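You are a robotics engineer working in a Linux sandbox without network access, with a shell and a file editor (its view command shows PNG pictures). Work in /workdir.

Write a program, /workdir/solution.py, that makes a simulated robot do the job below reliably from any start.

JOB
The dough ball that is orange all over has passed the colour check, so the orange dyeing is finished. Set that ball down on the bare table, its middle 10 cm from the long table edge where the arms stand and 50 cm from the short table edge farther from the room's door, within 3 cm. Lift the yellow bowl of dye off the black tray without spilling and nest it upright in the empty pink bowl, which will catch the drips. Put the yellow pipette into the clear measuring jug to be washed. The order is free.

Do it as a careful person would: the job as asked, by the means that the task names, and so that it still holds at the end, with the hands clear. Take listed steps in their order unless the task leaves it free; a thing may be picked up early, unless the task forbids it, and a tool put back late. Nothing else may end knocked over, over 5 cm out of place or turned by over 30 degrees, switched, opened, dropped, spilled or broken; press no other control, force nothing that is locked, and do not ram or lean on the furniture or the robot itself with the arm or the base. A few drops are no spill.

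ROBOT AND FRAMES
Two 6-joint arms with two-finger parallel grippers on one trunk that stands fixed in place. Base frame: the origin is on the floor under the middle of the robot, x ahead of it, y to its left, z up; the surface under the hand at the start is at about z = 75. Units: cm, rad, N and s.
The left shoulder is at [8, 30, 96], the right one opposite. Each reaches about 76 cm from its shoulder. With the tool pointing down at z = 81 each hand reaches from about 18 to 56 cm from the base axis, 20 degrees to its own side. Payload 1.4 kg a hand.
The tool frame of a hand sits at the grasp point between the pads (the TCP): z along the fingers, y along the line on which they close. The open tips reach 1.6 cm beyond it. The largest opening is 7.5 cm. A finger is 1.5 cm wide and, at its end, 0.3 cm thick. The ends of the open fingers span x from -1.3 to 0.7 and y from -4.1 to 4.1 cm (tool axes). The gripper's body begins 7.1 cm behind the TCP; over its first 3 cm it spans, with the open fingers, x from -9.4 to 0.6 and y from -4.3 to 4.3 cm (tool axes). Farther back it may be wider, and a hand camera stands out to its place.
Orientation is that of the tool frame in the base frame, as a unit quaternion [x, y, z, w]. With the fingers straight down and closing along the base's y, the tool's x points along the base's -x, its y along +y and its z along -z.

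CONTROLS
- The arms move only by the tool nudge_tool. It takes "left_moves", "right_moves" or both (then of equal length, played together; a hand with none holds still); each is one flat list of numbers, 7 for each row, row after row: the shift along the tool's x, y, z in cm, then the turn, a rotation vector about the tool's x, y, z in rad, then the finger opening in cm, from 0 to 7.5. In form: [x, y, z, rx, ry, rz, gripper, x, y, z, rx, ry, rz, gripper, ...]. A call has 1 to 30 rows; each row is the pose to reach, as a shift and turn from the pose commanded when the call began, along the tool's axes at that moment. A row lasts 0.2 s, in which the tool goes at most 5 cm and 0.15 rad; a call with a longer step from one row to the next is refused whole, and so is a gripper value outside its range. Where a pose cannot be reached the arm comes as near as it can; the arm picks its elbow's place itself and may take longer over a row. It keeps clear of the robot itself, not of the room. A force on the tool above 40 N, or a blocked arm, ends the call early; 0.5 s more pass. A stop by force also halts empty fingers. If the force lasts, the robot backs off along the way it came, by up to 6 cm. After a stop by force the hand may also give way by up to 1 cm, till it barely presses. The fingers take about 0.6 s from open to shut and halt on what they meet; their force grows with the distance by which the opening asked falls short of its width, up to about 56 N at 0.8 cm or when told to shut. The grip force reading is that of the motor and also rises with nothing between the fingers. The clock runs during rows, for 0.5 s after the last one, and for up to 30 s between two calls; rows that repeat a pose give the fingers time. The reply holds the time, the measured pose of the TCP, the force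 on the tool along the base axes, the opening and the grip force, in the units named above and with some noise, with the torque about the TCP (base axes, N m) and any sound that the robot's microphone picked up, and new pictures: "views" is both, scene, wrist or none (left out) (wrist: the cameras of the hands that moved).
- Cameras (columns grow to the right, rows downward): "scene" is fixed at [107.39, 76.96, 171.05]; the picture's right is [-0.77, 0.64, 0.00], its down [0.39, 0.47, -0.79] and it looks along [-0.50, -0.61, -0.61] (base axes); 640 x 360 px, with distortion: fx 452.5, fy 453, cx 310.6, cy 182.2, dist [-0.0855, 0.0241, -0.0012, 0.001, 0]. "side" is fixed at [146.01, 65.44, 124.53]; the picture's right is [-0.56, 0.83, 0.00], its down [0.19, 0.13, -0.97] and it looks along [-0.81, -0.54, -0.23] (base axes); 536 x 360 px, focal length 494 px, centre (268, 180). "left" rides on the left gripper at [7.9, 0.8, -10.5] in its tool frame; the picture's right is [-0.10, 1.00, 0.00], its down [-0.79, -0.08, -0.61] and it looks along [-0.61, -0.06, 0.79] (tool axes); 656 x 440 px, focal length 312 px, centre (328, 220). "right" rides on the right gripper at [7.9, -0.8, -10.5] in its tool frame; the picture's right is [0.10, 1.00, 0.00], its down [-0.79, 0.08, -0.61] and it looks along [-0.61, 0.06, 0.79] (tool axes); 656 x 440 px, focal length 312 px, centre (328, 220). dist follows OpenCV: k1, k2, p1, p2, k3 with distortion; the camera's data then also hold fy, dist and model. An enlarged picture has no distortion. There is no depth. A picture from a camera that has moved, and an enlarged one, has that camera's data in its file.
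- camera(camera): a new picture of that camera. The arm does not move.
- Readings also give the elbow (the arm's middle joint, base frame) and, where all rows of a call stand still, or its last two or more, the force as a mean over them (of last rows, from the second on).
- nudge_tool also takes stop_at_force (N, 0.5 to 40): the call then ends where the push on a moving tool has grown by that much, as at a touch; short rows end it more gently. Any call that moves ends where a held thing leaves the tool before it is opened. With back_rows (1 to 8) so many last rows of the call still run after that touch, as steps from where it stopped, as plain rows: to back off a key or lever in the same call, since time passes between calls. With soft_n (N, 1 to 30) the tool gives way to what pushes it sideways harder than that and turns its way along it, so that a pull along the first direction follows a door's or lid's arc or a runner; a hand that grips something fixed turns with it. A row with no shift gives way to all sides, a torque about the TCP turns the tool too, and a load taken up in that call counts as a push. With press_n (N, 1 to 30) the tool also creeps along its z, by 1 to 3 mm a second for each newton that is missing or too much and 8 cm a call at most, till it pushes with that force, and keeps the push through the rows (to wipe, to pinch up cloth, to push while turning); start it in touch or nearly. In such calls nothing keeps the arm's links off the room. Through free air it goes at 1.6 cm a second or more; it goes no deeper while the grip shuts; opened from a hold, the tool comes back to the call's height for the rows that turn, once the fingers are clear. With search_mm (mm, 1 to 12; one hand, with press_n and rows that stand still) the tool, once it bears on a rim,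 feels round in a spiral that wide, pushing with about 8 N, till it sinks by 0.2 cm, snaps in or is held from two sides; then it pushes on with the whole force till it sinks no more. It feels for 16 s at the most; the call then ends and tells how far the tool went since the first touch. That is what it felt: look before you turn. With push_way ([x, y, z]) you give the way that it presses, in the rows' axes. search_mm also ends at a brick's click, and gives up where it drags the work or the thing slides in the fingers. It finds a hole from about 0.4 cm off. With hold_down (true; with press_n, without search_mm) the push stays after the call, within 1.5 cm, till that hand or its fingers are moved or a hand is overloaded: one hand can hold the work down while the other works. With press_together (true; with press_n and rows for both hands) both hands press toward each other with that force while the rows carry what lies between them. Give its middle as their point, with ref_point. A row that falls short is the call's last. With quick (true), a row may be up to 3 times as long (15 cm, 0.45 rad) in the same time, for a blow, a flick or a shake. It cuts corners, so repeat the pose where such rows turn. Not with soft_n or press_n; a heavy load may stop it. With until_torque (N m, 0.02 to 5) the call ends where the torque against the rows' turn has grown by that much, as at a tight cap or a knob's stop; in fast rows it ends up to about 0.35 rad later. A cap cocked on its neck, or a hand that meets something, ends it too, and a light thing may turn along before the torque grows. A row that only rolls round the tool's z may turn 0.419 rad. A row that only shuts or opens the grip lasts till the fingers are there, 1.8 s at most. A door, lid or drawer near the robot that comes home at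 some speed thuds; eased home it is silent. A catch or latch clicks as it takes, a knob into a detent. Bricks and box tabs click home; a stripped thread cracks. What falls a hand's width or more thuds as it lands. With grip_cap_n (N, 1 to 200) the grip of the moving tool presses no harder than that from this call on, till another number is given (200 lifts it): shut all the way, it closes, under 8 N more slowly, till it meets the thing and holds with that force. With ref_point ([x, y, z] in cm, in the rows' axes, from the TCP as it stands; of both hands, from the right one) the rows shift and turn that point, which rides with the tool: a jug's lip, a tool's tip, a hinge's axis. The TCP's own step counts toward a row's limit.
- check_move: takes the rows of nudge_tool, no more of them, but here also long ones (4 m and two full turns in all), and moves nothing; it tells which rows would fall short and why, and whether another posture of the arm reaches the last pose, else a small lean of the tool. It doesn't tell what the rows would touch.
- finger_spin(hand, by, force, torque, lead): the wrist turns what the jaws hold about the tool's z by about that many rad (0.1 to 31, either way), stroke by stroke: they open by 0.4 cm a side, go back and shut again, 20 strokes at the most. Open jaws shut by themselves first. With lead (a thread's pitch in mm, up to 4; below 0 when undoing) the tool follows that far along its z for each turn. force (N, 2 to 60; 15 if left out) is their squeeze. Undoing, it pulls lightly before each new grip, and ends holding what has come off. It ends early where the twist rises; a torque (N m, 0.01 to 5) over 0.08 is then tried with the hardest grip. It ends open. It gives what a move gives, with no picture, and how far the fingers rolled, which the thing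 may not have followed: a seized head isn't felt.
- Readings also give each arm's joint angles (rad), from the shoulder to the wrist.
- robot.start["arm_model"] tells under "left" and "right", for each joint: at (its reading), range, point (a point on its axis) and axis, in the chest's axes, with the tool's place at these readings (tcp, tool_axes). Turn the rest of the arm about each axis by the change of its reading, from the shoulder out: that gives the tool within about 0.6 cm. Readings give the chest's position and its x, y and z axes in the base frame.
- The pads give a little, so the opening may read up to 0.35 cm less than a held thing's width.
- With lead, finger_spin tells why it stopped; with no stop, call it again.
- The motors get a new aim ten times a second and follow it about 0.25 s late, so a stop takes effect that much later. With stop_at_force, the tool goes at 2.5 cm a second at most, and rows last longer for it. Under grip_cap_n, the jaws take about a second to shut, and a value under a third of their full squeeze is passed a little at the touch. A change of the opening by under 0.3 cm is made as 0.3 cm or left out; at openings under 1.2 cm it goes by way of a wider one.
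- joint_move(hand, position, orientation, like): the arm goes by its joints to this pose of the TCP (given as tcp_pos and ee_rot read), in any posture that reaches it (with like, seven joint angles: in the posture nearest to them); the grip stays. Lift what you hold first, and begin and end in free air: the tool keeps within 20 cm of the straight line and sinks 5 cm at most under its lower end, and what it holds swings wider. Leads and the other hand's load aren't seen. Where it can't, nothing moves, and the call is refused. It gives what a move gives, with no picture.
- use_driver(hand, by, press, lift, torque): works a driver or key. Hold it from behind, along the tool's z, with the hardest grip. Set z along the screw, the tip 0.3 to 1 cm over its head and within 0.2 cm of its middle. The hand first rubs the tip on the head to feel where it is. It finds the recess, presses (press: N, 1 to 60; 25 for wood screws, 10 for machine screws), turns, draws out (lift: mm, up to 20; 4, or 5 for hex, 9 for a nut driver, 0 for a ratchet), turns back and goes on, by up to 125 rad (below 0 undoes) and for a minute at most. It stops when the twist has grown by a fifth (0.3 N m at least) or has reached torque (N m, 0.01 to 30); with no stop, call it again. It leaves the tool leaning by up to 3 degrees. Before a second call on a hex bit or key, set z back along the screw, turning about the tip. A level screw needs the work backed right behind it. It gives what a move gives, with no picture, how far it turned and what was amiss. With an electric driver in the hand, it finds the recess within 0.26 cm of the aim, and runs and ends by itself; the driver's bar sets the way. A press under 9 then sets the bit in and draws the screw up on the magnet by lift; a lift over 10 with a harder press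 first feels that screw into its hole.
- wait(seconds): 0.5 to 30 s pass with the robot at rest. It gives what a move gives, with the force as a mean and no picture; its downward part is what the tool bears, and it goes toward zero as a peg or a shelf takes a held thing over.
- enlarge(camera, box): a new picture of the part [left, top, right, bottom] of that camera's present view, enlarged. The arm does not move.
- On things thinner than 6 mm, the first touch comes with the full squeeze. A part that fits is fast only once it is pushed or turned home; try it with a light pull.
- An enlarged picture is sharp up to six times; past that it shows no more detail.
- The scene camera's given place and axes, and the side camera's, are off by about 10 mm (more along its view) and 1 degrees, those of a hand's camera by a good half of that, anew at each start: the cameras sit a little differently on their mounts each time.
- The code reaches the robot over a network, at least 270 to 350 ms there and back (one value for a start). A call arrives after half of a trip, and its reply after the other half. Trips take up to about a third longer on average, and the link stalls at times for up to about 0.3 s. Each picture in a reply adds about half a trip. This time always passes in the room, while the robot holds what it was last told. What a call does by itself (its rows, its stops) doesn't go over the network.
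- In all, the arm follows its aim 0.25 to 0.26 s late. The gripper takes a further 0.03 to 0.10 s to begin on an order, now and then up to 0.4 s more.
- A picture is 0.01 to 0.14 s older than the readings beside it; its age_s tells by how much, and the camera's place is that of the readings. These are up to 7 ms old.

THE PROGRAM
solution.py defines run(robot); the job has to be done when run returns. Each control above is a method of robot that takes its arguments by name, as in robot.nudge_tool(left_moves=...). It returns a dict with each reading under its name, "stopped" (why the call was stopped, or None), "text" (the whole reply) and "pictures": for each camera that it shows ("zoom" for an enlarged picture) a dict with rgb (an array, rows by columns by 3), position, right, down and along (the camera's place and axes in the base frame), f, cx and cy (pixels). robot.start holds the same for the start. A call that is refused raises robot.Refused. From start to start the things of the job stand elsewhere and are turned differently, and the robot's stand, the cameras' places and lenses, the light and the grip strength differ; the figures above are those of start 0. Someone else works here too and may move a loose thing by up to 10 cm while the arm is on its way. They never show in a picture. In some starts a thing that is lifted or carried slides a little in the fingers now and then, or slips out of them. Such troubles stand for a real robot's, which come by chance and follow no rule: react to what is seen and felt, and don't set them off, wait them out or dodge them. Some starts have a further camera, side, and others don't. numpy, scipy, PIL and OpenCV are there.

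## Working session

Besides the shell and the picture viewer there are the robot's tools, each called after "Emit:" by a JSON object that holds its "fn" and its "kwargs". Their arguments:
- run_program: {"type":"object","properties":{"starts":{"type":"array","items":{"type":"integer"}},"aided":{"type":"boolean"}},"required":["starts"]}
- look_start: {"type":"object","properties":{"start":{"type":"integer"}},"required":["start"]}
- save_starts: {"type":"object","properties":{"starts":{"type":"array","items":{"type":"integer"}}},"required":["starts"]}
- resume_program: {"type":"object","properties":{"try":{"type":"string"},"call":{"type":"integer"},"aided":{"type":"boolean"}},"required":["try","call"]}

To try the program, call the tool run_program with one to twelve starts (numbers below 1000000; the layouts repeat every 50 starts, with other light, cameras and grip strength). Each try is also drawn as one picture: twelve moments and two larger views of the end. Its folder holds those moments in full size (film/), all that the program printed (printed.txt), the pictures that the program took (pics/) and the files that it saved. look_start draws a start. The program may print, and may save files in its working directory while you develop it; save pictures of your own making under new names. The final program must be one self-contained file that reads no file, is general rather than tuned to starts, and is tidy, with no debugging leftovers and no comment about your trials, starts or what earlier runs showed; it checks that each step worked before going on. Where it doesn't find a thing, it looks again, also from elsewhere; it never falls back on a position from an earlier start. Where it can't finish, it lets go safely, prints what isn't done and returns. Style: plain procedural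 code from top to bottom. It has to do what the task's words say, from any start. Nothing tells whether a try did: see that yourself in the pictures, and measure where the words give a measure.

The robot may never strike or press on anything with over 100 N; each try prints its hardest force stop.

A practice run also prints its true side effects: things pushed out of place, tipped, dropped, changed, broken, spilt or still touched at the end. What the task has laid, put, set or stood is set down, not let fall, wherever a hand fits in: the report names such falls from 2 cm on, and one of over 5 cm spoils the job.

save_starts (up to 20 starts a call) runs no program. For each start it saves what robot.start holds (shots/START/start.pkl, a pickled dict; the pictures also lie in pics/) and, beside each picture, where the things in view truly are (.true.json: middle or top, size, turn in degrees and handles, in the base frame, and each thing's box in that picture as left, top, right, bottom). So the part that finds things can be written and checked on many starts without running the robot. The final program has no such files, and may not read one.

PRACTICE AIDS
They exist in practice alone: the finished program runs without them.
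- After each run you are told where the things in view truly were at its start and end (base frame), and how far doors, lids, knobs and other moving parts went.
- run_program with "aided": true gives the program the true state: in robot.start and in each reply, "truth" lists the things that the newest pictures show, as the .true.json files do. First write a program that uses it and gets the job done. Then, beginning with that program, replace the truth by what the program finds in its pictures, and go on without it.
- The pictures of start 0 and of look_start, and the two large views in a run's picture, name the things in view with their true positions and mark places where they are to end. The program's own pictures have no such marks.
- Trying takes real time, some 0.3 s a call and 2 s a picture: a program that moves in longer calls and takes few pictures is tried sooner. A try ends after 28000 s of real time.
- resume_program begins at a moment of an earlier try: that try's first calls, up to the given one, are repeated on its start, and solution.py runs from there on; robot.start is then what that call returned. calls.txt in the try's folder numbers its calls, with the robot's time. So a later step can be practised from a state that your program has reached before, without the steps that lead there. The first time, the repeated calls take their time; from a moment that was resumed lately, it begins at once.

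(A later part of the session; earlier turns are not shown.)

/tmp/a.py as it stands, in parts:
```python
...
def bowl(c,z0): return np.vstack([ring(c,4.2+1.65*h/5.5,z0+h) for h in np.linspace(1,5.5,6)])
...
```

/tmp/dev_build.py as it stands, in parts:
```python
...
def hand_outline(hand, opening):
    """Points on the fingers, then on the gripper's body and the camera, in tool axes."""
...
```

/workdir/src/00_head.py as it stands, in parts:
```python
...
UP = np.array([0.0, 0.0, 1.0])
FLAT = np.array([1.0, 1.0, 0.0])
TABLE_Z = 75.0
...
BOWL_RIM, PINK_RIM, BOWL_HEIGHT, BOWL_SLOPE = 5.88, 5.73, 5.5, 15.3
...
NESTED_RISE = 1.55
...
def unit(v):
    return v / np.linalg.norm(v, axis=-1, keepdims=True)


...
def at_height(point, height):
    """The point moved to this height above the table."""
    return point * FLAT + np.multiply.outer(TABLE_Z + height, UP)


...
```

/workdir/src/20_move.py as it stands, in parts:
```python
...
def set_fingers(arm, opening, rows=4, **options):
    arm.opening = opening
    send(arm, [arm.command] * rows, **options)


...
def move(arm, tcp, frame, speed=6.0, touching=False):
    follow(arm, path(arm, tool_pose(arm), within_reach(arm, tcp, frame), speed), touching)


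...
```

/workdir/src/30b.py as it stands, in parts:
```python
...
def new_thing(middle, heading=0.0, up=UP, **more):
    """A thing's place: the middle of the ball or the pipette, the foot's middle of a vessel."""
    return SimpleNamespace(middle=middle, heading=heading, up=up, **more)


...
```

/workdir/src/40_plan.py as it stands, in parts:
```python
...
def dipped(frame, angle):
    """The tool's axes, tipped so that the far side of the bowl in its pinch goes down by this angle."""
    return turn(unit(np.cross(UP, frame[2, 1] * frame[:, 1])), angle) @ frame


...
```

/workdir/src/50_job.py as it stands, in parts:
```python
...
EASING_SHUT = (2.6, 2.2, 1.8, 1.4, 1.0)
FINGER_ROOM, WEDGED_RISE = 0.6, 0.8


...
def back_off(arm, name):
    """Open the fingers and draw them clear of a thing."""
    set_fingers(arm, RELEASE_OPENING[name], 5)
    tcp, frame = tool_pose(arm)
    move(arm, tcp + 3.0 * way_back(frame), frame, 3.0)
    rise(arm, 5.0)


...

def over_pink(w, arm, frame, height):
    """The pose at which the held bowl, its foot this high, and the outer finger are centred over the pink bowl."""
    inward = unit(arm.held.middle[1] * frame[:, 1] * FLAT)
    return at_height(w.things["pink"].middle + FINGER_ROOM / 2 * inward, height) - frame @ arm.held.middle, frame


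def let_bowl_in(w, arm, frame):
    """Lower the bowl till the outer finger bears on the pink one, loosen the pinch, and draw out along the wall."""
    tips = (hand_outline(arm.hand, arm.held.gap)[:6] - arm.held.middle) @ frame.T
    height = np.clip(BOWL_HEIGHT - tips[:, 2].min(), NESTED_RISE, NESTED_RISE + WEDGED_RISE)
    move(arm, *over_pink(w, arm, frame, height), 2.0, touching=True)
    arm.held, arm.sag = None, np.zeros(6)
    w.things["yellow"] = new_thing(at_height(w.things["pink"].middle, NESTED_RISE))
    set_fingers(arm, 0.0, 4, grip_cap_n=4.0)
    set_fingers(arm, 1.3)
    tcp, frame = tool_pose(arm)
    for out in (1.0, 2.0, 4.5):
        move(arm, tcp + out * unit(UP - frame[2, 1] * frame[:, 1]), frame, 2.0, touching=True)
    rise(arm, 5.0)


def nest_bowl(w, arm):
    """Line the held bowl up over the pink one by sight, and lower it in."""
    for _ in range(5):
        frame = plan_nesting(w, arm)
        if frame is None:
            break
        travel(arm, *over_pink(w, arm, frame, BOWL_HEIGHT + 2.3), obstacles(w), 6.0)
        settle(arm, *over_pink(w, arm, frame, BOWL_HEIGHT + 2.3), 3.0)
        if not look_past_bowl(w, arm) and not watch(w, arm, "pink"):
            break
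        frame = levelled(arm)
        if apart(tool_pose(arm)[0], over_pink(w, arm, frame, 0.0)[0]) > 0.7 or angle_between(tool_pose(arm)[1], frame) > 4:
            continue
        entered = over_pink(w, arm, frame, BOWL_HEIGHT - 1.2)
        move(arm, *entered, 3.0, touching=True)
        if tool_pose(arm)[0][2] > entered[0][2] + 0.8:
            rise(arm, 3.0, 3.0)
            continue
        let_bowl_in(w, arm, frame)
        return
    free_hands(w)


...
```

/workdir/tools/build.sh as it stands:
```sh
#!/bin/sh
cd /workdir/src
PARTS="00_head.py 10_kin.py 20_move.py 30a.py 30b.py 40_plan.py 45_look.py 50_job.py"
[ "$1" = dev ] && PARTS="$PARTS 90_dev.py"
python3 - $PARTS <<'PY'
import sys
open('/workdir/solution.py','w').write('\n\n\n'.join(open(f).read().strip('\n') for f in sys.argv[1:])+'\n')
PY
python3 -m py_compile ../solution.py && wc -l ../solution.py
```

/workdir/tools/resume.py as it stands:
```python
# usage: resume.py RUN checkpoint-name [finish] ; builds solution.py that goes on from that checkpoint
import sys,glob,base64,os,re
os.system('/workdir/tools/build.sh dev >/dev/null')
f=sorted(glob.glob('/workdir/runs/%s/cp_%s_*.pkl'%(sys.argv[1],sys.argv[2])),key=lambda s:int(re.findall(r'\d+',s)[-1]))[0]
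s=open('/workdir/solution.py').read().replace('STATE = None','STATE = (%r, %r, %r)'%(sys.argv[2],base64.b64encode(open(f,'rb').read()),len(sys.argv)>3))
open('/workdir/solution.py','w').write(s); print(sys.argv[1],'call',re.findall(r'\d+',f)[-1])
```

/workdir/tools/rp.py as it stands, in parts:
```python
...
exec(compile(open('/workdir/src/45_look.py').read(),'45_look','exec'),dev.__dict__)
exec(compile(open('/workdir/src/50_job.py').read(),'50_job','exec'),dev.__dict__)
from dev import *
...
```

Emit:
{"fn": "run_program", "kwargs": {"starts": [33,35,34,38,6,7,18,21,25,32,22,29], "aided": true}}

```text
start 33: the program ran to its end; ended at 644 s after 235 calls; force stops 0; side effects: pink bowl tipped; spilled 153 ml or g; pink bowl was pushed out of place; pink bowl was dropped, not set down; something was spilt; picture: runs/028_start33/film.png
truly, at the start (base frame, cm): all-orange dough ball middle [63.0, 20.0, 77.7], turned 90.0 degrees; craft table middle [102.0, 20.0, 37.5], turned 90.0 degrees; plastic bowl middle [66.0, 9.0, 78.0], turned 90.0 degrees; plastic bowl middle [45.7, 28.2, 77.7], turned -68.0 degrees; yellow pipette middle [46.0, -8.1, 75.5], turned 110.0 degrees; measuring jug middle [65.5, -20.0, 82.2], turned 0.0 degrees; scrap of dried leaf middle [50.8, 18.2, 75.2], turned 90.0 degrees; dark dried chickpea middle [51.3, 9.8, 75.3], turned 90.0 degrees; dark dried chickpea middle [50.1, 7.9, 75.4], turned 90.0 degrees; yellow pipette bulb middle [43.8, -3.1, 75.7], slid to -0.0 (shut 0.0, open 0.6); steel mixing bowl middle [57.0, -54.0, 80.2], turned 90.0 degrees; orange-dotted dough ball middle [70.5, 22.0, 77.4], turned 90.0 degrees; dark dried chickpea middle [59.4, -4.1, 75.4], turned 90.0 degrees; lid middle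 [47.5, 67.0, 86.1], turned 98.0 degrees; dye bottle middle [47.5, 67.0, 80.8], turned 98.0 degrees; orange-flecked dough ball middle [72.5, 13.2, 77.4], turned 90.0 degrees
truly, at the end (base frame, cm): all-orange dough ball middle [50.8, -22.1, 77.4], turned 60.0 degrees; craft table middle [102.0, 20.0, 37.5], turned 90.0 degrees; plastic bowl middle [-39.7, 73.6, 2.7], turned -42.0 degrees; plastic bowl middle [-5.5, 51.6, 4.8], turned -45.0 degrees; yellow pipette middle [65.6, -20.1, 81.9], turned -160.0 degrees; measuring jug middle [65.6, -20.5, 82.2], turned 9.0 degrees; lid middle [47.5, 67.0, 86.1], turned 98.0 degrees; steel mixing bowl middle [57.0, -54.0, 80.2], turned 90.0 degrees; dye bottle middle [47.5, 67.0, 80.8], turned 98.0 degrees; scrap of dried leaf middle [50.8, 18.2, 75.2], turned 90.0 degrees; lid middle [48.7, 73.8, 86.1], turned 80.0 degrees; dye bottle middle [48.7, 73.8, 80.8], turned 80.0 degrees
truly, parts that move: yellow pipette bulb slides from 0 (shut) to 6 (open) mm: -0 at the start, -0 to -0 on the way, -0 at the end; kitchen scale tare button slides from 0 (shut) to 2 (open) mm: -0 at the start, -0 to -0 on the way, -0 at the end
Not done: the yellow bowl is not nested in the pink one.

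start 35: the program ran to its end; ended at 387 s after 138 calls; force stops 0; side effects: spilled 15 ml or g; pink bowl was pushed out of place; something was spilt; picture: runs/028_start35/film.png
truly, at the start (base frame, cm): all-orange dough ball middle [63.0, 15.0, 77.7], turned 90.0 degrees; craft table middle [102.0, 15.0, 37.5], turned 90.0 degrees; plastic bowl middle [66.0, 4.0, 78.0], turned 90.0 degrees; plastic bowl middle [47.3, 23.0, 77.7], turned -92.0 degrees; yellow pipette middle [43.9, -5.3, 75.5], turned 114.0 degrees; measuring jug middle [65.5, -25.0, 82.2], turned 0.0 degrees; scrap of dried leaf middle [50.8, 13.2, 75.2], turned 90.0 degrees; dark dried chickpea middle [51.3, 4.8, 75.3], turned 90.0 degrees; dark dried chickpea middle [59.4, -9.1, 75.4], turned 90.0 degrees; dark dried chickpea middle [50.1, 2.9, 75.4], turned 90.0 degrees; yellow pipette bulb middle [41.4, -0.5, 75.7], slid to -0.0 (shut 0.0, open 0.6); lid middle [47.5, 62.0, 86.1], turned 98.0 degrees; dye bottle middle [47.5, 62.0, 80.8], turned 98.0 degrees; steel mixing bowl middle [57.0, -59.0, 80.2], turned 90.0 degrees; orange-dotted dough ball middle [70.5, 17.0, 77.4], turned 90.0 degrees; lid middle [48.7, 68.8, 86.1], turned 80.0 degrees
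truly, at the end (base frame, cm): all-orange dough ball middle [50.3, -27.0, 77.4], turned 75.0 degrees; craft table middle [102.0, 15.0, 37.5], turned 90.0 degrees; plastic bowl middle [42.9, 25.8, 79.3], turned 88.0 degrees; plastic bowl middle [42.9, 25.8, 77.7], turned -92.0 degrees; yellow pipette middle [65.7, -24.8, 82.0], turned -173.0 degrees; measuring jug middle [65.5, -25.0, 82.2], turned 0.0 degrees; lid middle [47.5, 62.0, 86.1], turned 98.0 degrees; dye bottle middle [47.5, 62.0, 80.8], turned 98.0 degrees; lid middle [48.7, 68.8, 86.1], turned 80.0 degrees; steel mixing bowl middle [57.0, -59.0, 80.2], turned 90.0 degrees; dye bottle middle [48.7, 68.8, 80.8], turned 80.0 degrees; scrap of dried leaf middle [50.8, 13.2, 75.2], turned 90.0 degrees; dye bottle middle [47.5, 75.6, 80.8], turned 93.0 degrees
truly, parts that move: yellow pipette bulb slides from 0 (shut) to 6 (open) mm: -0 at the start, -0 to -0 on the way, -0 at the end; kitchen scale tare button slides from 0 (shut) to 2 (open) mm: -0 at the start, -0 to -0 on the way, -0 at the end
All three steps are done.

start 34: the program ran to its end; ended at 420 s after 145 calls; force stops 0; side effects: none; picture: runs/028_start34/film.png
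truly, at the start (base frame, cm): all-orange dough ball middle [68.0, 25.0, 77.7], turned 90.0 degrees; craft table middle [107.0, 25.0, 37.5], turned 90.0 degrees; plastic bowl middle [71.0, 14.0, 78.0], turned 90.0 degrees; plastic bowl middle [50.5, 35.3, 77.7], turned 62.0 degrees; yellow pipette middle [51.6, 7.4, 75.5], turned -108.0 degrees; measuring jug middle [70.5, -15.0, 82.2], turned 0.0 degrees; scrap of dried leaf middle [55.8, 23.2, 75.2], turned 90.0 degrees; steel mixing bowl middle [62.0, -49.0, 80.2], turned 90.0 degrees; yellow pipette bulb middle [50.3, 2.1, 75.7], slid to -0.0 (shut 0.0, open 0.6); orange-dotted dough ball middle [75.5, 27.0, 77.4], turned 90.0 degrees; orange-flecked dough ball middle [77.5, 18.2, 77.4], turned 90.0 degrees; split dough ball middle [82.1, 33.1, 77.4], turned 90.0 degrees; kitchen scale middle [82.0, -29.5, 75.9], turned 94.0 degrees; blue-patched dough ball middle [82.2, 19.9, 77.5], turned 90.0 degrees
truly, at the end (base frame, cm): all-orange dough ball middle [55.7, -16.6, 77.4], turned 60.0 degrees; craft table middle [107.0, 25.0, 37.5], turned 90.0 degrees; plastic bowl middle [50.0, 35.6, 79.3], turned 85.0 degrees; plastic bowl middle [50.0, 35.6, 77.7], turned 65.0 degrees; yellow pipette middle [71.1, -12.5, 82.5], turned -128.0 degrees; measuring jug middle [70.5, -15.0, 82.2], turned 0.0 degrees; steel mixing bowl middle [62.0, -49.0, 80.2], turned 90.0 degrees; scrap of dried leaf middle [55.8, 23.2, 75.2], turned 90.0 degrees; lid middle [52.5, 72.0, 86.1], turned 98.0 degrees; dark dried chickpea middle [55.1, 12.9, 75.4], turned 90.0 degrees; dye bottle middle [52.5, 72.0, 80.8], turned 98.0 degrees
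truly, parts that move: yellow pipette bulb slides from 0 (shut) to 6 (open) mm: -0 at the start, -0 to -0 on the way, -0 at the end; kitchen scale tare button slides from 0 (shut) to 2 (open) mm: -0 at the start, -0 to -0 on the way, -0 at the end
All three steps are done.

start 38: the program ran to its end; ended at 477 s after 167 calls; force stops 0; side effects: none; picture: runs/028_start38/film.png
truly, at the start (base frame, cm): all-orange dough ball middle [63.0, 20.0, 77.7], turned 90.0 degrees; craft table middle [102.0, 20.0, 37.5], turned 90.0 degrees; plastic bowl middle [66.0, 9.0, 78.0], turned 90.0 degrees; plastic bowl middle [45.7, 30.6, 77.7], turned -79.0 degrees; yellow pipette middle [45.8, -9.6, 75.5], turned -12.0 degrees; measuring jug middle [65.5, -20.0, 82.2], turned 0.0 degrees; scrap of dried leaf middle [50.8, 18.2, 75.2], turned 90.0 degrees; yellow pipette bulb middle [51.2, -10.4, 75.7], slid to -0.0 (shut 0.0, open 0.6); dark dried chickpea middle [51.3, 9.8, 75.3], turned 90.0 degrees; dark dried chickpea middle [50.1, 7.9, 75.4], turned 90.0 degrees; steel mixing bowl middle [57.0, -54.0, 80.2], turned 90.0 degrees; orange-dotted dough ball middle [70.5, 22.0, 77.4], turned 90.0 degrees; dark dried chickpea middle [59.4, -4.1, 75.4], turned 90.0 degrees; lid middle [47.5, 67.0, 86.1], turned 98.0 degrees; orange-flecked dough ball middle [72.5, 13.2, 77.4], turned 90.0 degrees; dye bottle middle [47.5, 67.0, 80.8], turned 98.0 degrees
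truly, at the end (base frame, cm): all-orange dough ball middle [50.6, -22.1, 77.3], turned -57.0 degrees; craft table middle [102.0, 20.0, 37.5], turned 90.0 degrees; plastic bowl middle [43.0, 31.0, 79.3], turned 88.0 degrees; plastic bowl middle [43.0, 31.0, 77.7], turned -72.0 degrees; yellow pipette middle [65.4, -19.4, 81.9], turned -170.0 degrees; measuring jug middle [65.5, -20.0, 82.2], turned 0.0 degrees; lid middle [47.5, 67.0, 86.1], turned 98.0 degrees; steel mixing bowl middle [57.0, -54.0, 80.2], turned 90.0 degrees; scrap of dried leaf middle [50.8, 18.2, 75.2], turned 90.0 degrees; dye bottle middle [47.5, 67.0, 80.8], turned 98.0 degrees; lid middle [48.7, 73.8, 86.1], turned 80.0 degrees; dye bottle middle [48.7, 73.8, 80.8], turned 80.0 degrees; dark dried chickpea middle [50.1, 7.9, 75.4], turned 90.0 degrees
truly, parts that move: yellow pipette bulb slides from 0 (shut) to 6 (open) mm: -0 at the start, -0 to -0 on the way, -0 at the end; kitchen scale tare button slides from 0 (shut) to 2 (open) mm: -0 at the start, -0 to -0 on the way, -0 at the end
A move was cut short: stopped in row 18 (right hand): the held thing left the tool; the commanded pose is now the measured one
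All three steps are done.

start 6: the program ran to its end; ended at 662 s after 230 calls; force stops 0; side effects: pink bowl tipped; spilled 167 ml or g; pink bowl was pushed out of place; pink bowl was dropped, not set down; something was spilt; picture: runs/028_start6/film.png
truly, at the start (base frame, cm): all-orange dough ball middle [68.0, 20.0, 77.7], turned 90.0 degrees; craft table middle [107.0, 20.0, 37.5], turned 90.0 degrees; plastic bowl middle [71.0, 9.0, 78.0], turned 90.0 degrees; plastic bowl middle [50.8, 32.9, 77.7], turned 112.0 degrees; yellow pipette middle [50.3, 3.6, 75.5], turned 88.0 degrees; measuring jug middle [70.5, -20.0, 82.2], turned 0.0 degrees; scrap of dried leaf middle [55.8, 18.2, 75.2], turned 90.0 degrees; yellow pipette bulb middle [50.1, 9.0, 75.7], slid to -0.0 (shut 0.0, open 0.6); dark dried chickpea middle [55.1, 7.9, 75.4], turned 90.0 degrees; steel mixing bowl middle [62.0, -54.0, 80.2], turned 90.0 degrees; dark dried chickpea middle [64.4, -4.1, 75.4], turned 90.0 degrees; orange-dotted dough ball middle [75.5, 22.0, 77.4], turned 90.0 degrees; dye bottle middle [52.5, 67.0, 80.8], turned 98.0 degrees; orange-flecked dough ball middle [77.5, 13.2, 77.4], turned 90.0 degrees; split dough ball middle [82.1, 28.1, 77.4], turned 90.0 degrees; kitchen scale middle [82.0, -34.5, 75.9], turned 94.0 degrees
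truly, at the end (base frame, cm): all-orange dough ball middle [55.4, -22.0, 77.4], turned 58.0 degrees; craft table middle [107.0, 20.0, 37.5], turned 90.0 degrees; plastic bowl middle [-61.8, 142.6, 2.7], turned -1.0 degrees; plastic bowl middle [-51.2, 140.9, 4.8], turned 137.0 degrees; yellow pipette middle [71.3, -19.8, 82.3], turned -177.0 degrees; measuring jug middle [70.5, -20.0, 82.2], turned 0.0 degrees; lid middle [52.5, 67.0, 86.1], turned 98.0 degrees; steel mixing bowl middle [62.0, -54.0, 80.2], turned 90.0 degrees; dye bottle middle [52.5, 67.0, 80.8], turned 98.0 degrees; scrap of dried leaf middle [55.8, 18.2, 75.2], turned 90.0 degrees; lid middle [53.7, 73.8, 86.1], turned 80.0 degrees
truly, parts that move: yellow pipette bulb slides from 0 (shut) to 6 (open) mm: -0 at the start, -0 to -0 on the way, -0 at the end; kitchen scale tare button slides from 0 (shut) to 2 (open) mm: -0 at the start, -0 to -0 on the way, -0 at the end
Not done: the yellow bowl is not nested in the pink one.

start 7: the program ran to its end; ended at 652 s after 234 calls; force stops 0; side effects: spilled 167 ml or g; pink bowl was pushed out of place; pink bowl was dropped, not set down; something was spilt; picture: runs/028_start7/film.png
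truly, at the start (base frame, cm): all-orange dough ball middle [68.0, 20.0, 77.7], turned 90.0 degrees; craft table middle [107.0, 20.0, 37.5], turned 90.0 degrees; plastic bowl middle [71.0, 9.0, 78.0], turned 90.0 degrees; plastic bowl middle [51.1, 36.1, 77.7], turned 87.0 degrees; yellow pipette middle [53.3, -3.6, 75.5], turned -88.0 degrees; measuring jug middle [70.5, -20.0, 82.2], turned 0.0 degrees; scrap of dried leaf middle [55.8, 18.2, 75.2], turned 90.0 degrees; dark dried chickpea middle [56.3, 9.8, 75.3], turned 90.0 degrees; dark dried chickpea middle [55.1, 7.9, 75.4], turned 90.0 degrees; steel mixing bowl middle [62.0, -54.0, 80.2], turned 90.0 degrees; orange-dotted dough ball middle [75.5, 22.0, 77.4], turned 90.0 degrees; lid middle [52.5, 67.0, 86.1], turned 98.0 degrees; dye bottle middle [52.5, 67.0, 80.8], turned 98.0 degrees; orange-flecked dough ball middle [77.5, 13.2, 77.4], turned 90.0 degrees; split dough ball middle [82.1, 28.1, 77.4], turned 90.0 degrees; kitchen scale middle [82.0, -34.5, 75.9], turned 94.0 degrees
truly, at the end (base frame, cm): all-orange dough ball middle [56.0, -21.5, 77.4], turned 73.0 degrees; craft table middle [107.0, 20.0, 37.5], turned 90.0 degrees; plastic bowl middle [-66.4, 20.7, 2.7], turned -111.0 degrees; plastic bowl middle [-6.7, 48.7, 2.7], turned -172.0 degrees; yellow pipette middle [70.9, -19.8, 82.1], turned -172.0 degrees; measuring jug middle [70.5, -20.0, 82.2], turned 0.0 degrees; lid middle [52.5, 67.0, 86.1], turned 98.0 degrees; steel mixing bowl middle [62.0, -54.0, 80.2], turned 90.0 degrees; dye bottle middle [52.5, 67.0, 80.8], turned 98.0 degrees; scrap of dried leaf middle [55.8, 18.2, 75.2], turned 90.0 degrees
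truly, parts that move: yellow pipette bulb slides from 0 (shut) to 6 (open) mm: -0 at the start, -0 to -0 on the way, -0 at the end; kitchen scale tare button slides from 0 (shut) to 2 (open) mm: -0 at the start, -0 to -0 on the way, -0 at the end
Not done: the yellow bowl is not nested in the pink one.

start 18: the program ran to its end; ended at 733 s after 258 calls; force stops 0; side effects: yellow bowl tipped; pink bowl tipped; yellow bowl on the floor; spilled 167 ml or g; pink bowl was pushed out of place; pink bowl was dropped, not set down; picture: runs/028_start18/film.png
truly, at the start (base frame, cm): all-orange dough ball middle [68.0, 20.0, 77.7], turned 90.0 degrees; craft table middle [107.0, 20.0, 37.5], turned 90.0 degrees; plastic bowl middle [71.0, 9.0, 78.0], turned 90.0 degrees; plastic bowl middle [51.8, 26.4, 77.7], turned 83.0 degrees; yellow pipette middle [50.5, 10.7, 75.5], turned -77.0 degrees; measuring jug middle [70.5, -20.0, 82.2], turned 0.0 degrees; scrap of dried leaf middle [55.8, 18.2, 75.2], turned 90.0 degrees; dark dried chickpea middle [56.3, 9.8, 75.3], turned 90.0 degrees; dark dried chickpea middle [55.1, 7.9, 75.4], turned 90.0 degrees; yellow pipette bulb middle [52.1, 5.5, 75.7], slid to -0.0 (shut 0.0, open 0.6); steel mixing bowl middle [62.0, -54.0, 80.2], turned 90.0 degrees; dark dried chickpea middle [64.4, -4.1, 75.4], turned 90.0 degrees; orange-dotted dough ball middle [75.5, 22.0, 77.4], turned 90.0 degrees; lid middle [52.5, 67.0, 86.1], turned 98.0 degrees; dye bottle middle [52.5, 67.0, 80.8], turned 98.0 degrees; orange-flecked dough ball middle [77.5, 13.2, 77.4], turned 90.0 degrees
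truly, at the end (base frame, cm): 
truly, parts that move: yellow pipette bulb slides from 0 (shut) to 6 (open) mm: -0 at the start, -0 to -0 on the way, -0 at the end; kitchen scale tare button slides from 0 (shut) to 2 (open) mm: -0 at the start, -0 to -0 on the way, -0 at the end; red-stained pipette bulb slides from 0 (shut) to 6 (open) mm: -0 at the start, -0 to -0 on the way, -0 at the end
Not done: the yellow bowl is not nested in the pink one.

start 21: the program ran to its end; ended at 609 s after 225 calls; force stops 0; side effects: pink bowl tipped; spilled 168 ml or g; pink bowl was pushed out of place; pink bowl was dropped, not set down; something was spilt; picture: runs/028_start21/film.png
truly, at the start (base frame, cm): all-orange dough ball middle [63.0, 25.0, 77.7], turned 90.0 degrees; craft table middle [102.0, 25.0, 37.5], turned 90.0 degrees; plastic bowl middle [66.0, 14.0, 78.0], turned 90.0 degrees; plastic bowl middle [46.0, 41.0, 77.7], turned 107.0 degrees; yellow pipette middle [45.9, 1.5, 75.5], turned 178.0 degrees; measuring jug middle [65.5, -15.0, 82.2], turned 0.0 degrees; scrap of dried leaf middle [50.8, 23.2, 75.2], turned 90.0 degrees; dark dried chickpea middle [50.1, 12.9, 75.4], turned 90.0 degrees; steel mixing bowl middle [57.0, -49.0, 80.2], turned 90.0 degrees; orange-dotted dough ball middle [70.5, 27.0, 77.4], turned 90.0 degrees; orange-flecked dough ball middle [72.5, 18.2, 77.4], turned 90.0 degrees; dark dried chickpea middle [59.4, 0.9, 75.4], turned 90.0 degrees; kitchen scale middle [77.0, -29.5, 75.9], turned 94.0 degrees; split dough ball middle [77.1, 33.1, 77.4], turned 90.0 degrees; blue-patched dough ball middle [77.2, 19.9, 77.5], turned 90.0 degrees; dried chickpea middle [76.1, 16.2, 75.6],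 turned 90.0 degrees
truly, at the end (base frame, cm): all-orange dough ball middle [50.3, -16.9, 77.4], turned 60.0 degrees; craft table middle [102.0, 25.0, 37.5], turned 90.0 degrees; plastic bowl middle [-55.8, 90.2, 2.7], turned 47.0 degrees; plastic bowl middle [-14.2, 80.4, 4.8], turned -14.0 degrees; yellow pipette middle [66.1, -13.8, 82.2], turned -161.0 degrees; measuring jug middle [65.5, -15.0, 82.2], turned 0.0 degrees; steel mixing bowl middle [57.0, -49.0, 80.2], turned 90.0 degrees; scrap of dried leaf middle [50.8, 23.2, 75.2], turned 90.0 degrees; lid middle [47.5, 72.0, 86.1], turned 98.0 degrees; dark dried chickpea middle [51.3, 14.8, 75.3], turned 90.0 degrees; dark dried chickpea middle [50.1, 12.9, 75.4], turned 90.0 degrees; dye bottle middle [47.5, 72.0, 80.8], turned 98.0 degrees
truly, parts that move: yellow pipette bulb slides from 0 (shut) to 6 (open) mm: -0 at the start, -0 to -0 on the way, -0 at the end; kitchen scale tare button slides from 0 (shut) to 2 (open) mm: -0 at the start, -0 to -0 on the way, -0 at the end
Not done: the yellow bowl is not nested in the pink one.

start 25: the program ran to its end; ended at 612 s after 215 calls; force stops 0; side effects: yellow bowl tipped; pink bowl tipped; yellow bowl on the floor; pink bowl on the floor; spilled 159 ml or g; pink bowl was pushed out of place; picture: runs/028_start25/film.png
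truly, at the start (base frame, cm): all-orange dough ball middle [68.0, 25.0, 77.7], turned 90.0 degrees; craft table middle [107.0, 25.0, 37.5], turned 90.0 degrees; plastic bowl middle [71.0, 14.0, 78.0], turned 90.0 degrees; plastic bowl middle [50.3, 34.5, 77.7], turned 113.0 degrees; yellow pipette middle [48.9, 3.2, 75.5], turned 134.0 degrees; measuring jug middle [70.5, -15.0, 82.2], turned 0.0 degrees; scrap of dried leaf middle [55.8, 23.2, 75.2], turned 90.0 degrees; yellow pipette bulb middle [44.9, 6.8, 75.7], slid to -0.0 (shut 0.0, open 0.6); steel mixing bowl middle [62.0, -49.0, 80.2], turned 90.0 degrees; orange-dotted dough ball middle [75.5, 27.0, 77.4], turned 90.0 degrees; dark dried chickpea middle [64.4, 0.9, 75.4], turned 90.0 degrees; orange-flecked dough ball middle [77.5, 18.2, 77.4], turned 90.0 degrees; lid middle [52.5, 72.0, 86.1], turned 98.0 degrees; split dough ball middle [82.1, 33.1, 77.4], turned 90.0 degrees; kitchen scale middle [82.0, -29.5, 75.9], turned 94.0 degrees; dye bottle middle [52.5, 72.0, 80.8], turned 98.0 degrees
truly, at the end (base frame, cm): all-orange dough ball middle [55.5, -16.6, 77.4], turned 44.0 degrees; craft table middle [107.0, 25.0, 37.5], turned 90.0 degrees; plastic bowl middle [54.0, 14.1, 2.7], turned -113.0 degrees; plastic bowl middle [54.0, 14.1, 4.3], turned -133.0 degrees; yellow pipette middle [72.2, -13.8, 82.6], turned -155.0 degrees; measuring jug middle [70.5, -15.0, 82.2], turned 0.0 degrees; steel mixing bowl middle [62.0, -49.0, 80.2], turned 90.0 degrees; scrap of dried leaf middle [55.8, 23.2, 75.2], turned 90.0 degrees; lid middle [52.5, 72.0, 86.1], turned 98.0 degrees; dark dried chickpea middle [55.1, 12.9, 75.4], turned 90.0 degrees; dye bottle middle [52.5, 72.0, 80.8], turned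 98.0 degrees
truly, parts that move: yellow pipette bulb slides from 0 (shut) to 6 (open) mm: -0 at the start, -0 to -0 on the way, -0 at the end; kitchen scale tare button slides from 0 (shut) to 2 (open) mm: -0 at the start, -0 to -0 on the way, -0 at the end; red-stained pipette bulb slides from 0 (shut) to 6 (open) mm: -0 at the start, -0 to -0 on the way, -0 at the end
Not done: the yellow bowl is not nested in the pink one.

start 32: the program ran to its end; ended at 336 s after 118 calls; force stops 0; side effects: none; picture: runs/028_start32/film.png
truly, at the start (base frame, cm): all-orange dough ball middle [58.0, 20.0, 77.7], turned 90.0 degrees; craft table middle [97.0, 20.0, 37.5], turned 90.0 degrees; plastic bowl middle [61.0, 9.0, 78.0], turned 90.0 degrees; plastic bowl middle [39.8, 33.7, 77.7], turned -173.0 degrees; yellow pipette middle [39.9, -9.6, 75.5], turned 92.0 degrees; measuring jug middle [60.5, -20.0, 82.2], turned 0.0 degrees; scrap of dried leaf middle [45.8, 18.2, 75.2], turned 90.0 degrees; dark dried chickpea middle [46.3, 9.8, 75.3], turned 90.0 degrees; dark dried chickpea middle [45.1, 7.9, 75.4], turned 90.0 degrees; steel mixing bowl middle [52.0, -54.0, 80.2], turned 90.0 degrees; yellow pipette bulb middle [39.3, -4.2, 75.7], slid to -0.0 (shut 0.0, open 0.6); orange-dotted dough ball middle [65.5, 22.0, 77.4], turned 90.0 degrees; dark dried chickpea middle [54.4, -4.1, 75.4], turned 90.0 degrees; split dough ball middle [72.1, 28.1, 77.4], turned 90.0 degrees; orange-flecked dough ball middle [67.5, 13.2, 77.4], turned 90.0 degrees; kitchen scale middle [72.0, -34.5, 75.9], turned 94.0 degrees
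truly, at the end (base frame, cm): all-orange dough ball middle [45.4, -21.8, 77.4], turned 64.0 degrees; craft table middle [97.0, 20.0, 37.5], turned 90.0 degrees; plastic bowl middle [38.8, 32.3, 79.3], turned 79.0 degrees; plastic bowl middle [38.8, 32.3, 77.7], turned 179.0 degrees; yellow pipette middle [60.9, -19.5, 82.1], turned -175.0 degrees; measuring jug middle [60.5, -20.0, 82.2], turned 0.0 degrees; steel mixing bowl middle [52.0, -54.0, 80.2], turned 90.0 degrees; lid middle [42.5, 67.0, 86.1], turned 98.0 degrees; scrap of dried leaf middle [45.8, 18.2, 75.2], turned 90.0 degrees; dye bottle middle [42.5, 67.0, 80.8], turned 98.0 degrees; dark dried chickpea middle [46.3, 9.8, 75.3], turned 90.0 degrees; dark dried chickpea middle [45.1, 7.9, 75.4], turned 90.0 degrees; orange-dotted dough ball middle [65.5, 22.0, 77.4], turned 90.0 degrees
truly, parts that move: yellow pipette bulb slides from 0 (shut) to 6 (open) mm: -0 at the start, -0 to -0 on the way, -0 at the end; kitchen scale tare button slides from 0 (shut) to 2 (open) mm: -0 at the start, -0 to -0 on the way, -0 at the end
All three steps are done.

start 22: the program ran to its end; ended at 596 s after 213 calls; force stops 0; side effects: yellow bowl tipped; pink bowl tipped; spilled 168 ml or g; pink bowl was pushed out of place; pink bowl was dropped, not set down; something was spilt; picture: runs/028_start22/film.png
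truly, at the start (base frame, cm): all-orange dough ball middle [68.0, 20.0, 77.7], turned 90.0 degrees; craft table middle [107.0, 20.0, 37.5], turned 90.0 degrees; plastic bowl middle [71.0, 9.0, 78.0], turned 90.0 degrees; plastic bowl middle [49.9, 29.7, 77.7], turned 1.0 degrees; yellow pipette middle [48.1, -7.5, 75.5], turned 105.0 degrees; measuring jug middle [70.5, -20.0, 82.2], turned 0.0 degrees; scrap of dried leaf middle [55.8, 18.2, 75.2], turned 90.0 degrees; dark dried chickpea middle [55.1, 7.9, 75.4], turned 90.0 degrees; yellow pipette bulb middle [46.4, -2.4, 75.7], slid to -0.0 (shut 0.0, open 0.6); steel mixing bowl middle [62.0, -54.0, 80.2], turned 90.0 degrees; orange-dotted dough ball middle [75.5, 22.0, 77.4], turned 90.0 degrees; orange-flecked dough ball middle [77.5, 13.2, 77.4], turned 90.0 degrees; split dough ball middle [82.1, 28.1, 77.4], turned 90.0 degrees; kitchen scale middle [82.0, -34.5, 75.9], turned 94.0 degrees
truly, at the end (base frame, cm): all-orange dough ball middle [55.3, -21.5, 77.4], turned 74.0 degrees; craft table middle [107.0, 20.0, 37.5], turned 90.0 degrees; plastic bowl middle [-16.9, 108.7, 5.0], turned 39.0 degrees; plastic bowl middle [54.7, 41.4, 4.8], turned -156.0 degrees; yellow pipette middle [72.2, -19.3, 82.6], turned -171.0 degrees; measuring jug middle [70.5, -20.0, 82.2], turned 0.0 degrees; steel mixing bowl middle [62.0, -54.0, 80.2], turned 90.0 degrees; dye bottle middle [52.5, 67.0, 80.8], turned 98.0 degrees; scrap of dried leaf middle [55.8, 18.2, 75.2], turned 90.0 degrees
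truly, parts that move: yellow pipette bulb slides from 0 (shut) to 6 (open) mm: -0 at the start, -0 to -0 on the way, -0 at the end; kitchen scale tare button slides from 0 (shut) to 2 (open) mm: -0 at the start, -0 to -0 on the way, -0 at the end; red-stained pipette bulb slides from 0 (shut) to 6 (open) mm: -0 at the start, -0 to -0 on the way, -0 at the end
Not done: the yellow bowl is not nested in the pink one.

start 29: the program ran to its end; ended at 570 s after 209 calls; force stops 0; side effects: spilled 48 ml or g; pink bowl was pushed out of place; something was spilt; picture: runs/028_start29/film.png
truly, at the start (base frame, cm): all-orange dough ball middle [58.0, 25.0, 77.7], turned 90.0 degrees; craft table middle [97.0, 25.0, 37.5], turned 90.0 degrees; plastic bowl middle [61.0, 14.0, 78.0], turned 90.0 degrees; plastic bowl middle [40.7, 36.3, 77.7], turned 9.0 degrees; yellow pipette middle [37.3, -8.3, 75.5], turned 88.0 degrees; measuring jug middle [60.5, -15.0, 82.2], turned 0.0 degrees; scrap of dried leaf middle [45.8, 23.2, 75.2], turned 90.0 degrees; dark dried chickpea middle [46.3, 14.8, 75.3], turned 90.0 degrees; dark dried chickpea middle [45.1, 12.9, 75.4], turned 90.0 degrees; steel mixing bowl middle [52.0, -49.0, 80.2], turned 90.0 degrees; orange-dotted dough ball middle [65.5, 27.0, 77.4], turned 90.0 degrees; orange-flecked dough ball middle [67.5, 18.2, 77.4], turned 90.0 degrees; split dough ball middle [72.1, 33.1, 77.4], turned 90.0 degrees; kitchen scale middle [72.0, -29.5, 75.9], turned 94.0 degrees; dark dried chickpea middle [54.4, 0.9, 75.4], turned 90.0 degrees; blue-patched dough ball middle [72.2, 19.9, 77.5], turned 90.0 degrees
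truly, at the end (base frame, cm): all-orange dough ball middle [45.8, -16.6, 77.4], turned 89.0 degrees; craft table middle [97.0, 25.0, 37.5], turned 90.0 degrees; plastic bowl middle [37.0, 32.0, 79.3], turned 34.0 degrees; plastic bowl middle [37.0, 32.0, 77.7], turned -46.0 degrees; yellow pipette middle [60.5, -14.1, 82.0], turned -160.0 degrees; measuring jug middle [60.5, -15.0, 82.2], turned 0.0 degrees; steel mixing bowl middle [52.0, -49.0, 80.2], turned 90.0 degrees; scrap of dried leaf middle [45.8, 23.2, 75.2], turned 90.0 degrees; dark dried chickpea middle [45.1, 12.9, 75.4], turned 90.0 degrees; dye bottle middle [42.5, 72.0, 80.8], turned 98.0 degrees; orange-dotted dough ball middle [65.5, 27.0, 77.4], turned 90.0 degrees
truly, parts that move: yellow pipette bulb slides from 0 (shut) to 6 (open) mm: -0 at the start, -0 to -0 on the way, -0 at the end; kitchen scale tare button slides from 0 (shut) to 2 (open) mm: -0 at the start, -0 to -0 on the way, -0 at the end
All three steps are done.
```

```bash
cd /workdir; python3 tools/bowl.py 028 | sed 's/.*|dn/|dn/' | cut -c1-330; grep -A28 "nest_bowl>move" runs/028_start33/log.txt | cut -c1-170 | head -34
```

```text
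|dn Y(0.1 z82.1 t1) |mv Y(0.1 z80.4) |f0.56 |f1.29 |mv Y(0.5 z80.5 t3) P(0.5 z77.9 t2) |mv Y(0.8 z80.7 t6) P(0.9 z78.0 t5) |mv Y(0.8 z82.7 t8) P(0.9 z80.0 t7) |up Y(1.1 z86.3 t11) P(1.2 z83.6 t9) Y(- y-37 z94.2 t36) P(- y-37 z92.0 t32) Y(- y+25 z97.5 t37) P(- y+25 z95.3 t34) Y(- y-26 z94.1 t37) P(- y-26 z91.8 t34) Y(- y+25 z97.2
|dn Y(0.3 z82.4 t1) |mv Y(0.1 z80.6 t1) |f0.51 |f1.33 Y(0.4 y-4 z80.3 t4) P(0.4 z77.8) |mv Y(0.7 z80.4 t5) P(0.7 z77.8 t2) |mv Y(0.6 z81.0 t6) P(0.7 z78.4 t4) |mv Y(0.7 z83.2 t8) P(0.8 z80.6 t6) |up Y(0.8 z87.3 t9) P(0.9 z84.6 t7) Y(- y-19 z93.9 t28) P(- y-20 z91.5 t26) Y(2.7 y+4 z96.7 t30) P(2.9 y+4 z94.4 t28) P(0.3 z94.3 t31) 
|dn Y(0.3 z82.5 t1) |mv Y(0.1 z80.5 t1) |f0.55 |f1.27 |mv Y(0.8 z80.6 t3) P(0.8 z77.9 t2) |mv Y(0.7 z80.8 t6) P(0.8 z78.1 t5) |mv Y(0.6 z83.0 t8) P(0.8 z80.2 t7) |up Y(1.1 z86.7 t10) P(1.2 z84.0 t9) Y(- y-35 z93.7 t30) P(- y-31 z91.3 t29) Y(- y+20 z96.4 t32) P(- y+20 z94.0 t30) P(- y-17 z4.8 t73) P(2.5 z4.8 t73) P(- y-129 z4.8 t
|dn Y(0.2 z82.4) |mv Y(0.1 z80.7) |f0.59 Y(0.1 z80.3 t5) P(0.4 z77.7) |f1.29 Y(0.5 z80.3 t5) P(0.4 z77.8 t1) |mv Y(0.7 z80.3 t7) P(0.7 z77.9 t3) |mv Y(0.4 z80.5 t10) P(0.4 z78.1 t7) |mv Y(1.1 z81.8 t17) P(1.3 z79.5 t13) |up Y(1.0 z85.4 t20) P(1.1 z83.1 t16) Y(- y-28 z92.5 t46) P(- y-26 z90.6 t42) Y(0.6 y-8 z33.5 t56) P(0.7 y-6 z
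|dn Y(0.1 z82.4 t1) |mv Y(0.1 z80.9 t1) |f0.72 |f1.36 Y(0.9 y-11 z80.5 t2) P(0.9 y-10 z77.7) |mv Y(0.5 y-5 z80.5 t5) P(0.5 z77.9 t3) |mv Y(0.3 z80.8 t10) P(0.4 z78.2 t8) |mv Y(- y-38 z81.1 t24) P(- y-34 z77.7) |up Y(0.1 z80.8 t20) Y(0.2 z79.3) P(0.5 z77.7) Y(0.6 y-11 z79.3) P(0.6 y-11 z77.7) |G1.08 |G1.0 |open |back |up
|dn Y(0.8 z82.6 t4) |mv Y(0.0 z80.7 t3) |f0.54 |f1.16 Y(0.6 y-8 z80.5 t5) P(0.7 y-7 z77.8) |mv Y(0.7 z80.7 t10) P(0.9 z78.0 t4) |mv Y(0.6 y-6 z80.8 t12) P(0.4 y-5 z78.0 t4) |mv Y(0.8 z79.3) P(1.3 y+4 z77.7) |up
|dn Y(0.1 z82.6 t1) |mv Y(0.1 z80.6 t1) |f0.62 |f1.34 Y(0.4 z80.4 t2) |mv Y(0.8 z80.5 t4) P(0.9 z77.9 t3) |mv Y(0.6 z80.7 t8) P(0.9 z78.1 t6) |mv Y(0.8 z82.8 t11) P(0.9 z80.1 t9) |up Y(1.0 z86.5 t12) P(1.1 z83.9 t11) Y(- y-38 z93.5 t36) P(- y-38 z91.3 t35) Y(- y-36 z96.3 t34) P(- y-36 z94.0 t33) P(- y+44 z4.8 t73) P(1.4 y+37 z4.
|dn Y(0.2 z82.4 t1) |mv Y(0.3 z80.4 t1) P(0.4 z77.7) |f0.56 |f1.26 |mv Y(0.8 z80.4 t5) P(0.9 z77.8 t2) |mv Y(0.8 z80.2 t8) P(0.9 y+5 z78.0 t5) |mv Y(0.6 z79.3) P(0.4 z77.7) |up
|dn Y(0.5 z82.4 t1) |mv Y(0.1 z80.6 t1) |f0.44 |f1.28 |mv Y(0.8 y-5 z80.7 t7) P(0.9 y-4 z78.0 t4) |mv Y(0.8 z80.9 t11) P(1.0 z78.2 t8) |mv Y(0.8 z80.7 t18) P(0.7 y+5 z78.6 t17) |up Y(- z79.3) P(2.8 z77.7)
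|dn Y(0.7 z82.2 t1) |mv Y(0.3 z80.7 t1) |f0.48 |f1.28 |mv Y(0.9 y-5 z80.7 t5) P(1.0 y-4 z77.9 t3) |mv Y(0.5 z81.1 t9) P(0.9 z78.2 t9) |mv Y(0.8 z83.1 t13) P(1.1 z80.1 t13) |up Y(1.0 y-4 z79.3) P(1.2 y+11 z77.7)
|dn Y(0.4 z82.6 t1) |mv Y(0.1 z80.6 t1) |f0.64 |f1.34 Y(0.3 z80.4 t1) |mv Y(0.7 z80.4 t2) P(0.9 z77.8 t2) |mv Y(0.7 z80.7 t6) P(0.8 z78.1 t5) |mv Y(0.7 z82.8 t9) P(0.8 z80.2 t8) |up Y(1.2 z86.4 t11) P(1.3 z83.8 t10) Y(- y-31 z93.7 t34) P(- y-34 z91.5 t33) Y(- y+16 z96.4 t35) P(- y+16 z94.2 t35) Y(0.2 z96.1 t37) P(0.4 z94.0 t37) 
|dn Y(0.1 z82.2 t1) |mv Y(0.2 z80.6) |f0.63 P(0.3 z77.7) |f1.33 Y(0.4 z80.4 t1) P(0.5 z77.8 t1) |mv Y(0.8 z80.5 t3) P(0.8 z77.9 t2) |mv Y(0.7 z80.7 t6) P(0.9 z78.1 t5) |mv Y(0.9 z82.7 t8) P(0.9 z80.0 t7) |up Y(1.1 z86.4 t10) P(1.2 z83.7 t9) Y(- y-29 z93.7 t36) P(- y-29 z91.6 t35) Y(- y+13 z96.4 t37) P(- y+13 z94.3 t36) P(0.3 z94
136 378.4 l handle_bowl>nest_bowl>move 12 [44.2 32.2 82.4] D25.2 t39 r-25 F [1 0 0] gap 0.56 51.2  
      TRUE yellow [45.8 27.8 82.6] 90.0 1
         miss [-0.  -0.   0.2] 0.3 sag [ 1.1 -0.1  1.3]
137 381.4 l handle_bowl>nest_bowl>let_bowl_in>move 11 [44.1 32.3 80.4] D24.5 t40 r-24 F [0 0 0] gap 0.56 51.2  
      TRUE yellow [45.7 27.8 80.6] 89.0 1
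         miss [-0.1 -0.   0. ] 0.2 sag [ 1.1 -0.1  1.3]
138 383.0 l handle_bowl>nest_bowl>let_bowl_in>set_fingers 4 [44.1 32.2 80.4] D24.5 t40 r-24 F [ 0  2 -2] gap 0.62 7.8  
139 384.8 l handle_bowl>nest_bowl>let_bowl_in>set_fingers 4 [44.3 32.2 80.5] D24.5 t40 r-24 F [-1  1  0] gap 1.34 0.5  
      TRUE yellow [45.9 28.1 80.4] 90.0 2
140 387.0 l handle_bowl>nest_bowl>let_bowl_in>move 7 [43.6 32.6 80.9] D24.7 t38 r-24 F [ 0 -1 -4] gap 1.34 0.4  
      TRUE yellow [45.2 28.4 80.5] 91.0 4
      TRUE pink [45.  28.7 77.9] -69.0 3
         miss [-0.6  0.  -0.6] 1.8 sag [0. 0. 0.]
141 389.8 l handle_bowl>nest_bowl>let_bowl_in>move 10 [43.  32.9 81.5] D24.8 t37 r-23 F [ 1 -1 -4] gap 1.34 0.2  
      TRUE yellow [44.6 28.6 80.7] 91.0 8
      TRUE pink [44.3 29.2 78.1] -69.0 6
         miss [-1.   0.1 -1. ] 3.0 sag [0. 0. 0.]
142 394.0 l handle_bowl>nest_bowl>let_bowl_in>move 17 [42.7 33.5 83.8] D25.3 t37 r-22 F [ 0 -1 -6] gap 1.34 0.8  
      TRUE yellow [44.3 29.3 82.8] 91.0 11
      TRUE pink [44.  30.  80.1] -68.0 9
         miss [-1.1  0.1 -1.1] 3.0 sag [0. 0. 0.]
143 396.8 l handle_bowl>nest_bowl>let_bowl_in>rise>move 10 [41.7 33.4 87.7] D27.3 t35 r-22 F [ 0  0 -4] gap 1.34 0.1  
      TRUE yellow [43.3 29.2 86.5] 91.0 12
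      TRUE pink [42.9 29.9 83.9] -69.0 11
         miss [-1.  -0.1 -1.1] 2.5 sag [0.6 0.1 0.6]
144 401.2 l bowl_done>face>travel 18 [32.5 29.1 96.1] D34.9 t10 r1 F [-2  0 -4] gap 7.5 0.0  
      TRUE yellow [31.1 28.1 93.5] 53.0 36
      TRUE pink [30.2 29.7 91.3] -107.0 35
         miss [0.4 0.2 0.1] 0.7 sag [ 0.4 -0.   0.6]
```

```bash
cd /workdir; python3 - <<'E'
import numpy as np
from scipy.optimize import fsolve
for th in (0,3,6,9,12,15):
    t=np.radians(th); R=np.array([[np.cos(t),np.sin(t)],[-np.sin(t),np.cos(t)]])  # far (+x) side down
    def f(c):
        q=R.T@(np.array([5.455,5.5])-c); k=c+R@[-4.62,0.9]
        return [q[0]-(5.88-(5.5-q[1])*0.2735), -k[0]-(5.455-(5.5-k[1])*0.2666)]
    c=fsolve(f,[0,2]); print(th,'foot',c.round(2),'near rim',(c+R@[-5.88,5.5]).round(2),'far rim',(c+R@[5.88,5.5]).round(2),'knee',(c+R@[-4.62,.9]).round(2),'com',(c+R@[0,1.7]).round(2))
E
python3 - <<'E'
import re,glob,numpy as np
def vec(s): return np.array([float(x) for x in s.split()])
for r in '013_start6 013_start25 013_start34 013_start7 015_start21 015_start18 016_start33 016_start35 016_start32 016_start31 016_start22 016_start36'.split():
    T={};P=None;on=False
    for l in open('/workdir/runs/%s/log.txt'%r):
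        m=re.match(r'\d+ \S+ l (\S+) \d+ \[(.*?)\]',l)
        if m:
            on='nest_bowl>back_off>set_f' in m[1]
            if on: P=vec(m[2])
        m=re.match(r'\s+TRUE (pink) \[(.*?)\]',l)
        if m:
            c=vec(m[2])
            if on:
                o=(P-T['pink'])[:2]; o/=np.linalg.norm(o); d=(c-T['pink'])[:2]; print(r,'toward hand %.1f side %.1f'%(d@o,o[0]*d[1]-o[1]*d[0]))
            T['pink']=c
E
```

```text
0 foot [-0.01  1.51] near rim [-5.89  7.01] far rim [5.87 7.01] knee [-4.63  2.41] com [-0.01  3.21]
3 foot [-0.21  1.81] near rim [-5.79  7.61] far rim [5.95 7.  ] knee [-4.78  2.95] com [-0.12  3.51]
6 foot [-0.41  2.08] near rim [-5.68  8.16] far rim [6.01 6.93] knee [-4.91  3.46] com [-0.23  3.77]
9 foot [-0.61  2.32] near rim [-5.56  8.67] far rim [6.05 6.83] knee [-5.04  3.93] com [-0.35  3.99]
12 foot [-0.82  2.54] near rim [-5.43  9.14] far rim [6.07 6.69] knee [-5.16  4.38] com [-0.47  4.2 ]
15 foot [-1.04  2.75] near rim [-5.3   9.58] far rim [6.06 6.54] knee [-5.27  4.81] com [-0.6   4.39]
013_start6 toward hand -1.6 side -1.9
013_start25 toward hand -1.0 side -0.1
013_start34 toward hand -0.4 side -0.1
013_start7 toward hand -0.1 side 0.4
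015_start21 toward hand -1.1 side -0.1
015_start18 toward hand -0.5 side -0.2
016_start33 toward hand -1.0 side -0.4
016_start35 toward hand -1.5 side 2.5
016_start32 toward hand -0.5 side -0.6
016_start31 toward hand -0.6 side 0.0
016_start22 toward hand -0.4 side 0.4
016_start36 toward hand 0.4 side 0.3
```

```bash
cd /workdir; python3 - <<'E'
import re
s=open('src/50_job.py').read()
a=s.index('def over_pink('); b=s.index('def nest_bowl(')
s=s[:a]+'''def over_pink(w, arm, frame, height):
    """The pose at which the held bowl's foot is this high over the middle of the pink bowl."""
    return at_height(w.things["pink"].middle, height) - frame @ arm.held.middle, frame


def let_bowl_in(w, arm, upright):
    """Dip the bowl's far side till it rests in the pink one, the fingers clear of that, and open them bit by bit."""
    inward = unit(upright[2, 1] * upright[:, 1] * FLAT)
    for dip in range(MOST_DIP + 1):
        tcp, frame = over_pink(w, arm, dipped(upright, dip), NESTED_RISE + RISE_PER_DIP * dip)
        tcp -= SHIFT_PER_DIP * dip * inward
        lack = TABLE_Z + BOWL_HEIGHT + 0.3 - (tcp + hand_outline(arm.hand, arm.held.gap)[:6] @ frame.T)[:, 2].min()
        if lack <= 0:
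            break
    move(arm, tcp + max(lack, 0.0) * UP, frame, 2.0, touching=True)
    arm.held, arm.sag = None, np.zeros(6)
    w.things["yellow"] = new_thing(at_height(w.things["pink"].middle, NESTED_RISE))
    set_fingers(arm, 0.0, 4, grip_cap_n=4.0)
    for opening in EASING_OPEN:
        set_fingers(arm, opening, 2)
    back_off(arm, "yellow")


'''+s[b:]
s=s.replace('FINGER_ROOM, WEDGED_RISE = 0.6, 0.8\n','EASING_OPEN = (1.3, 1.7, 2.1, 2.5)\nMOST_DIP, RISE_PER_DIP, SHIFT_PER_DIP = 14, 0.09, 0.068\n')
open('src/50_job.py','w').write(s)
E
for s in 33 6 29 22; do ls runs/028_start$s/cp_let*; done; python3 tools/resume.py 028_start33 let_bowl_in
```

```text
runs/028_start33/cp_let_bowl_in_136.pkl
runs/028_start6/cp_let_bowl_in_135.pkl
runs/028_start29/cp_let_bowl_in_99.pkl
runs/028_start22/cp_let_bowl_in_118.pkl
028_start33 call 136
```

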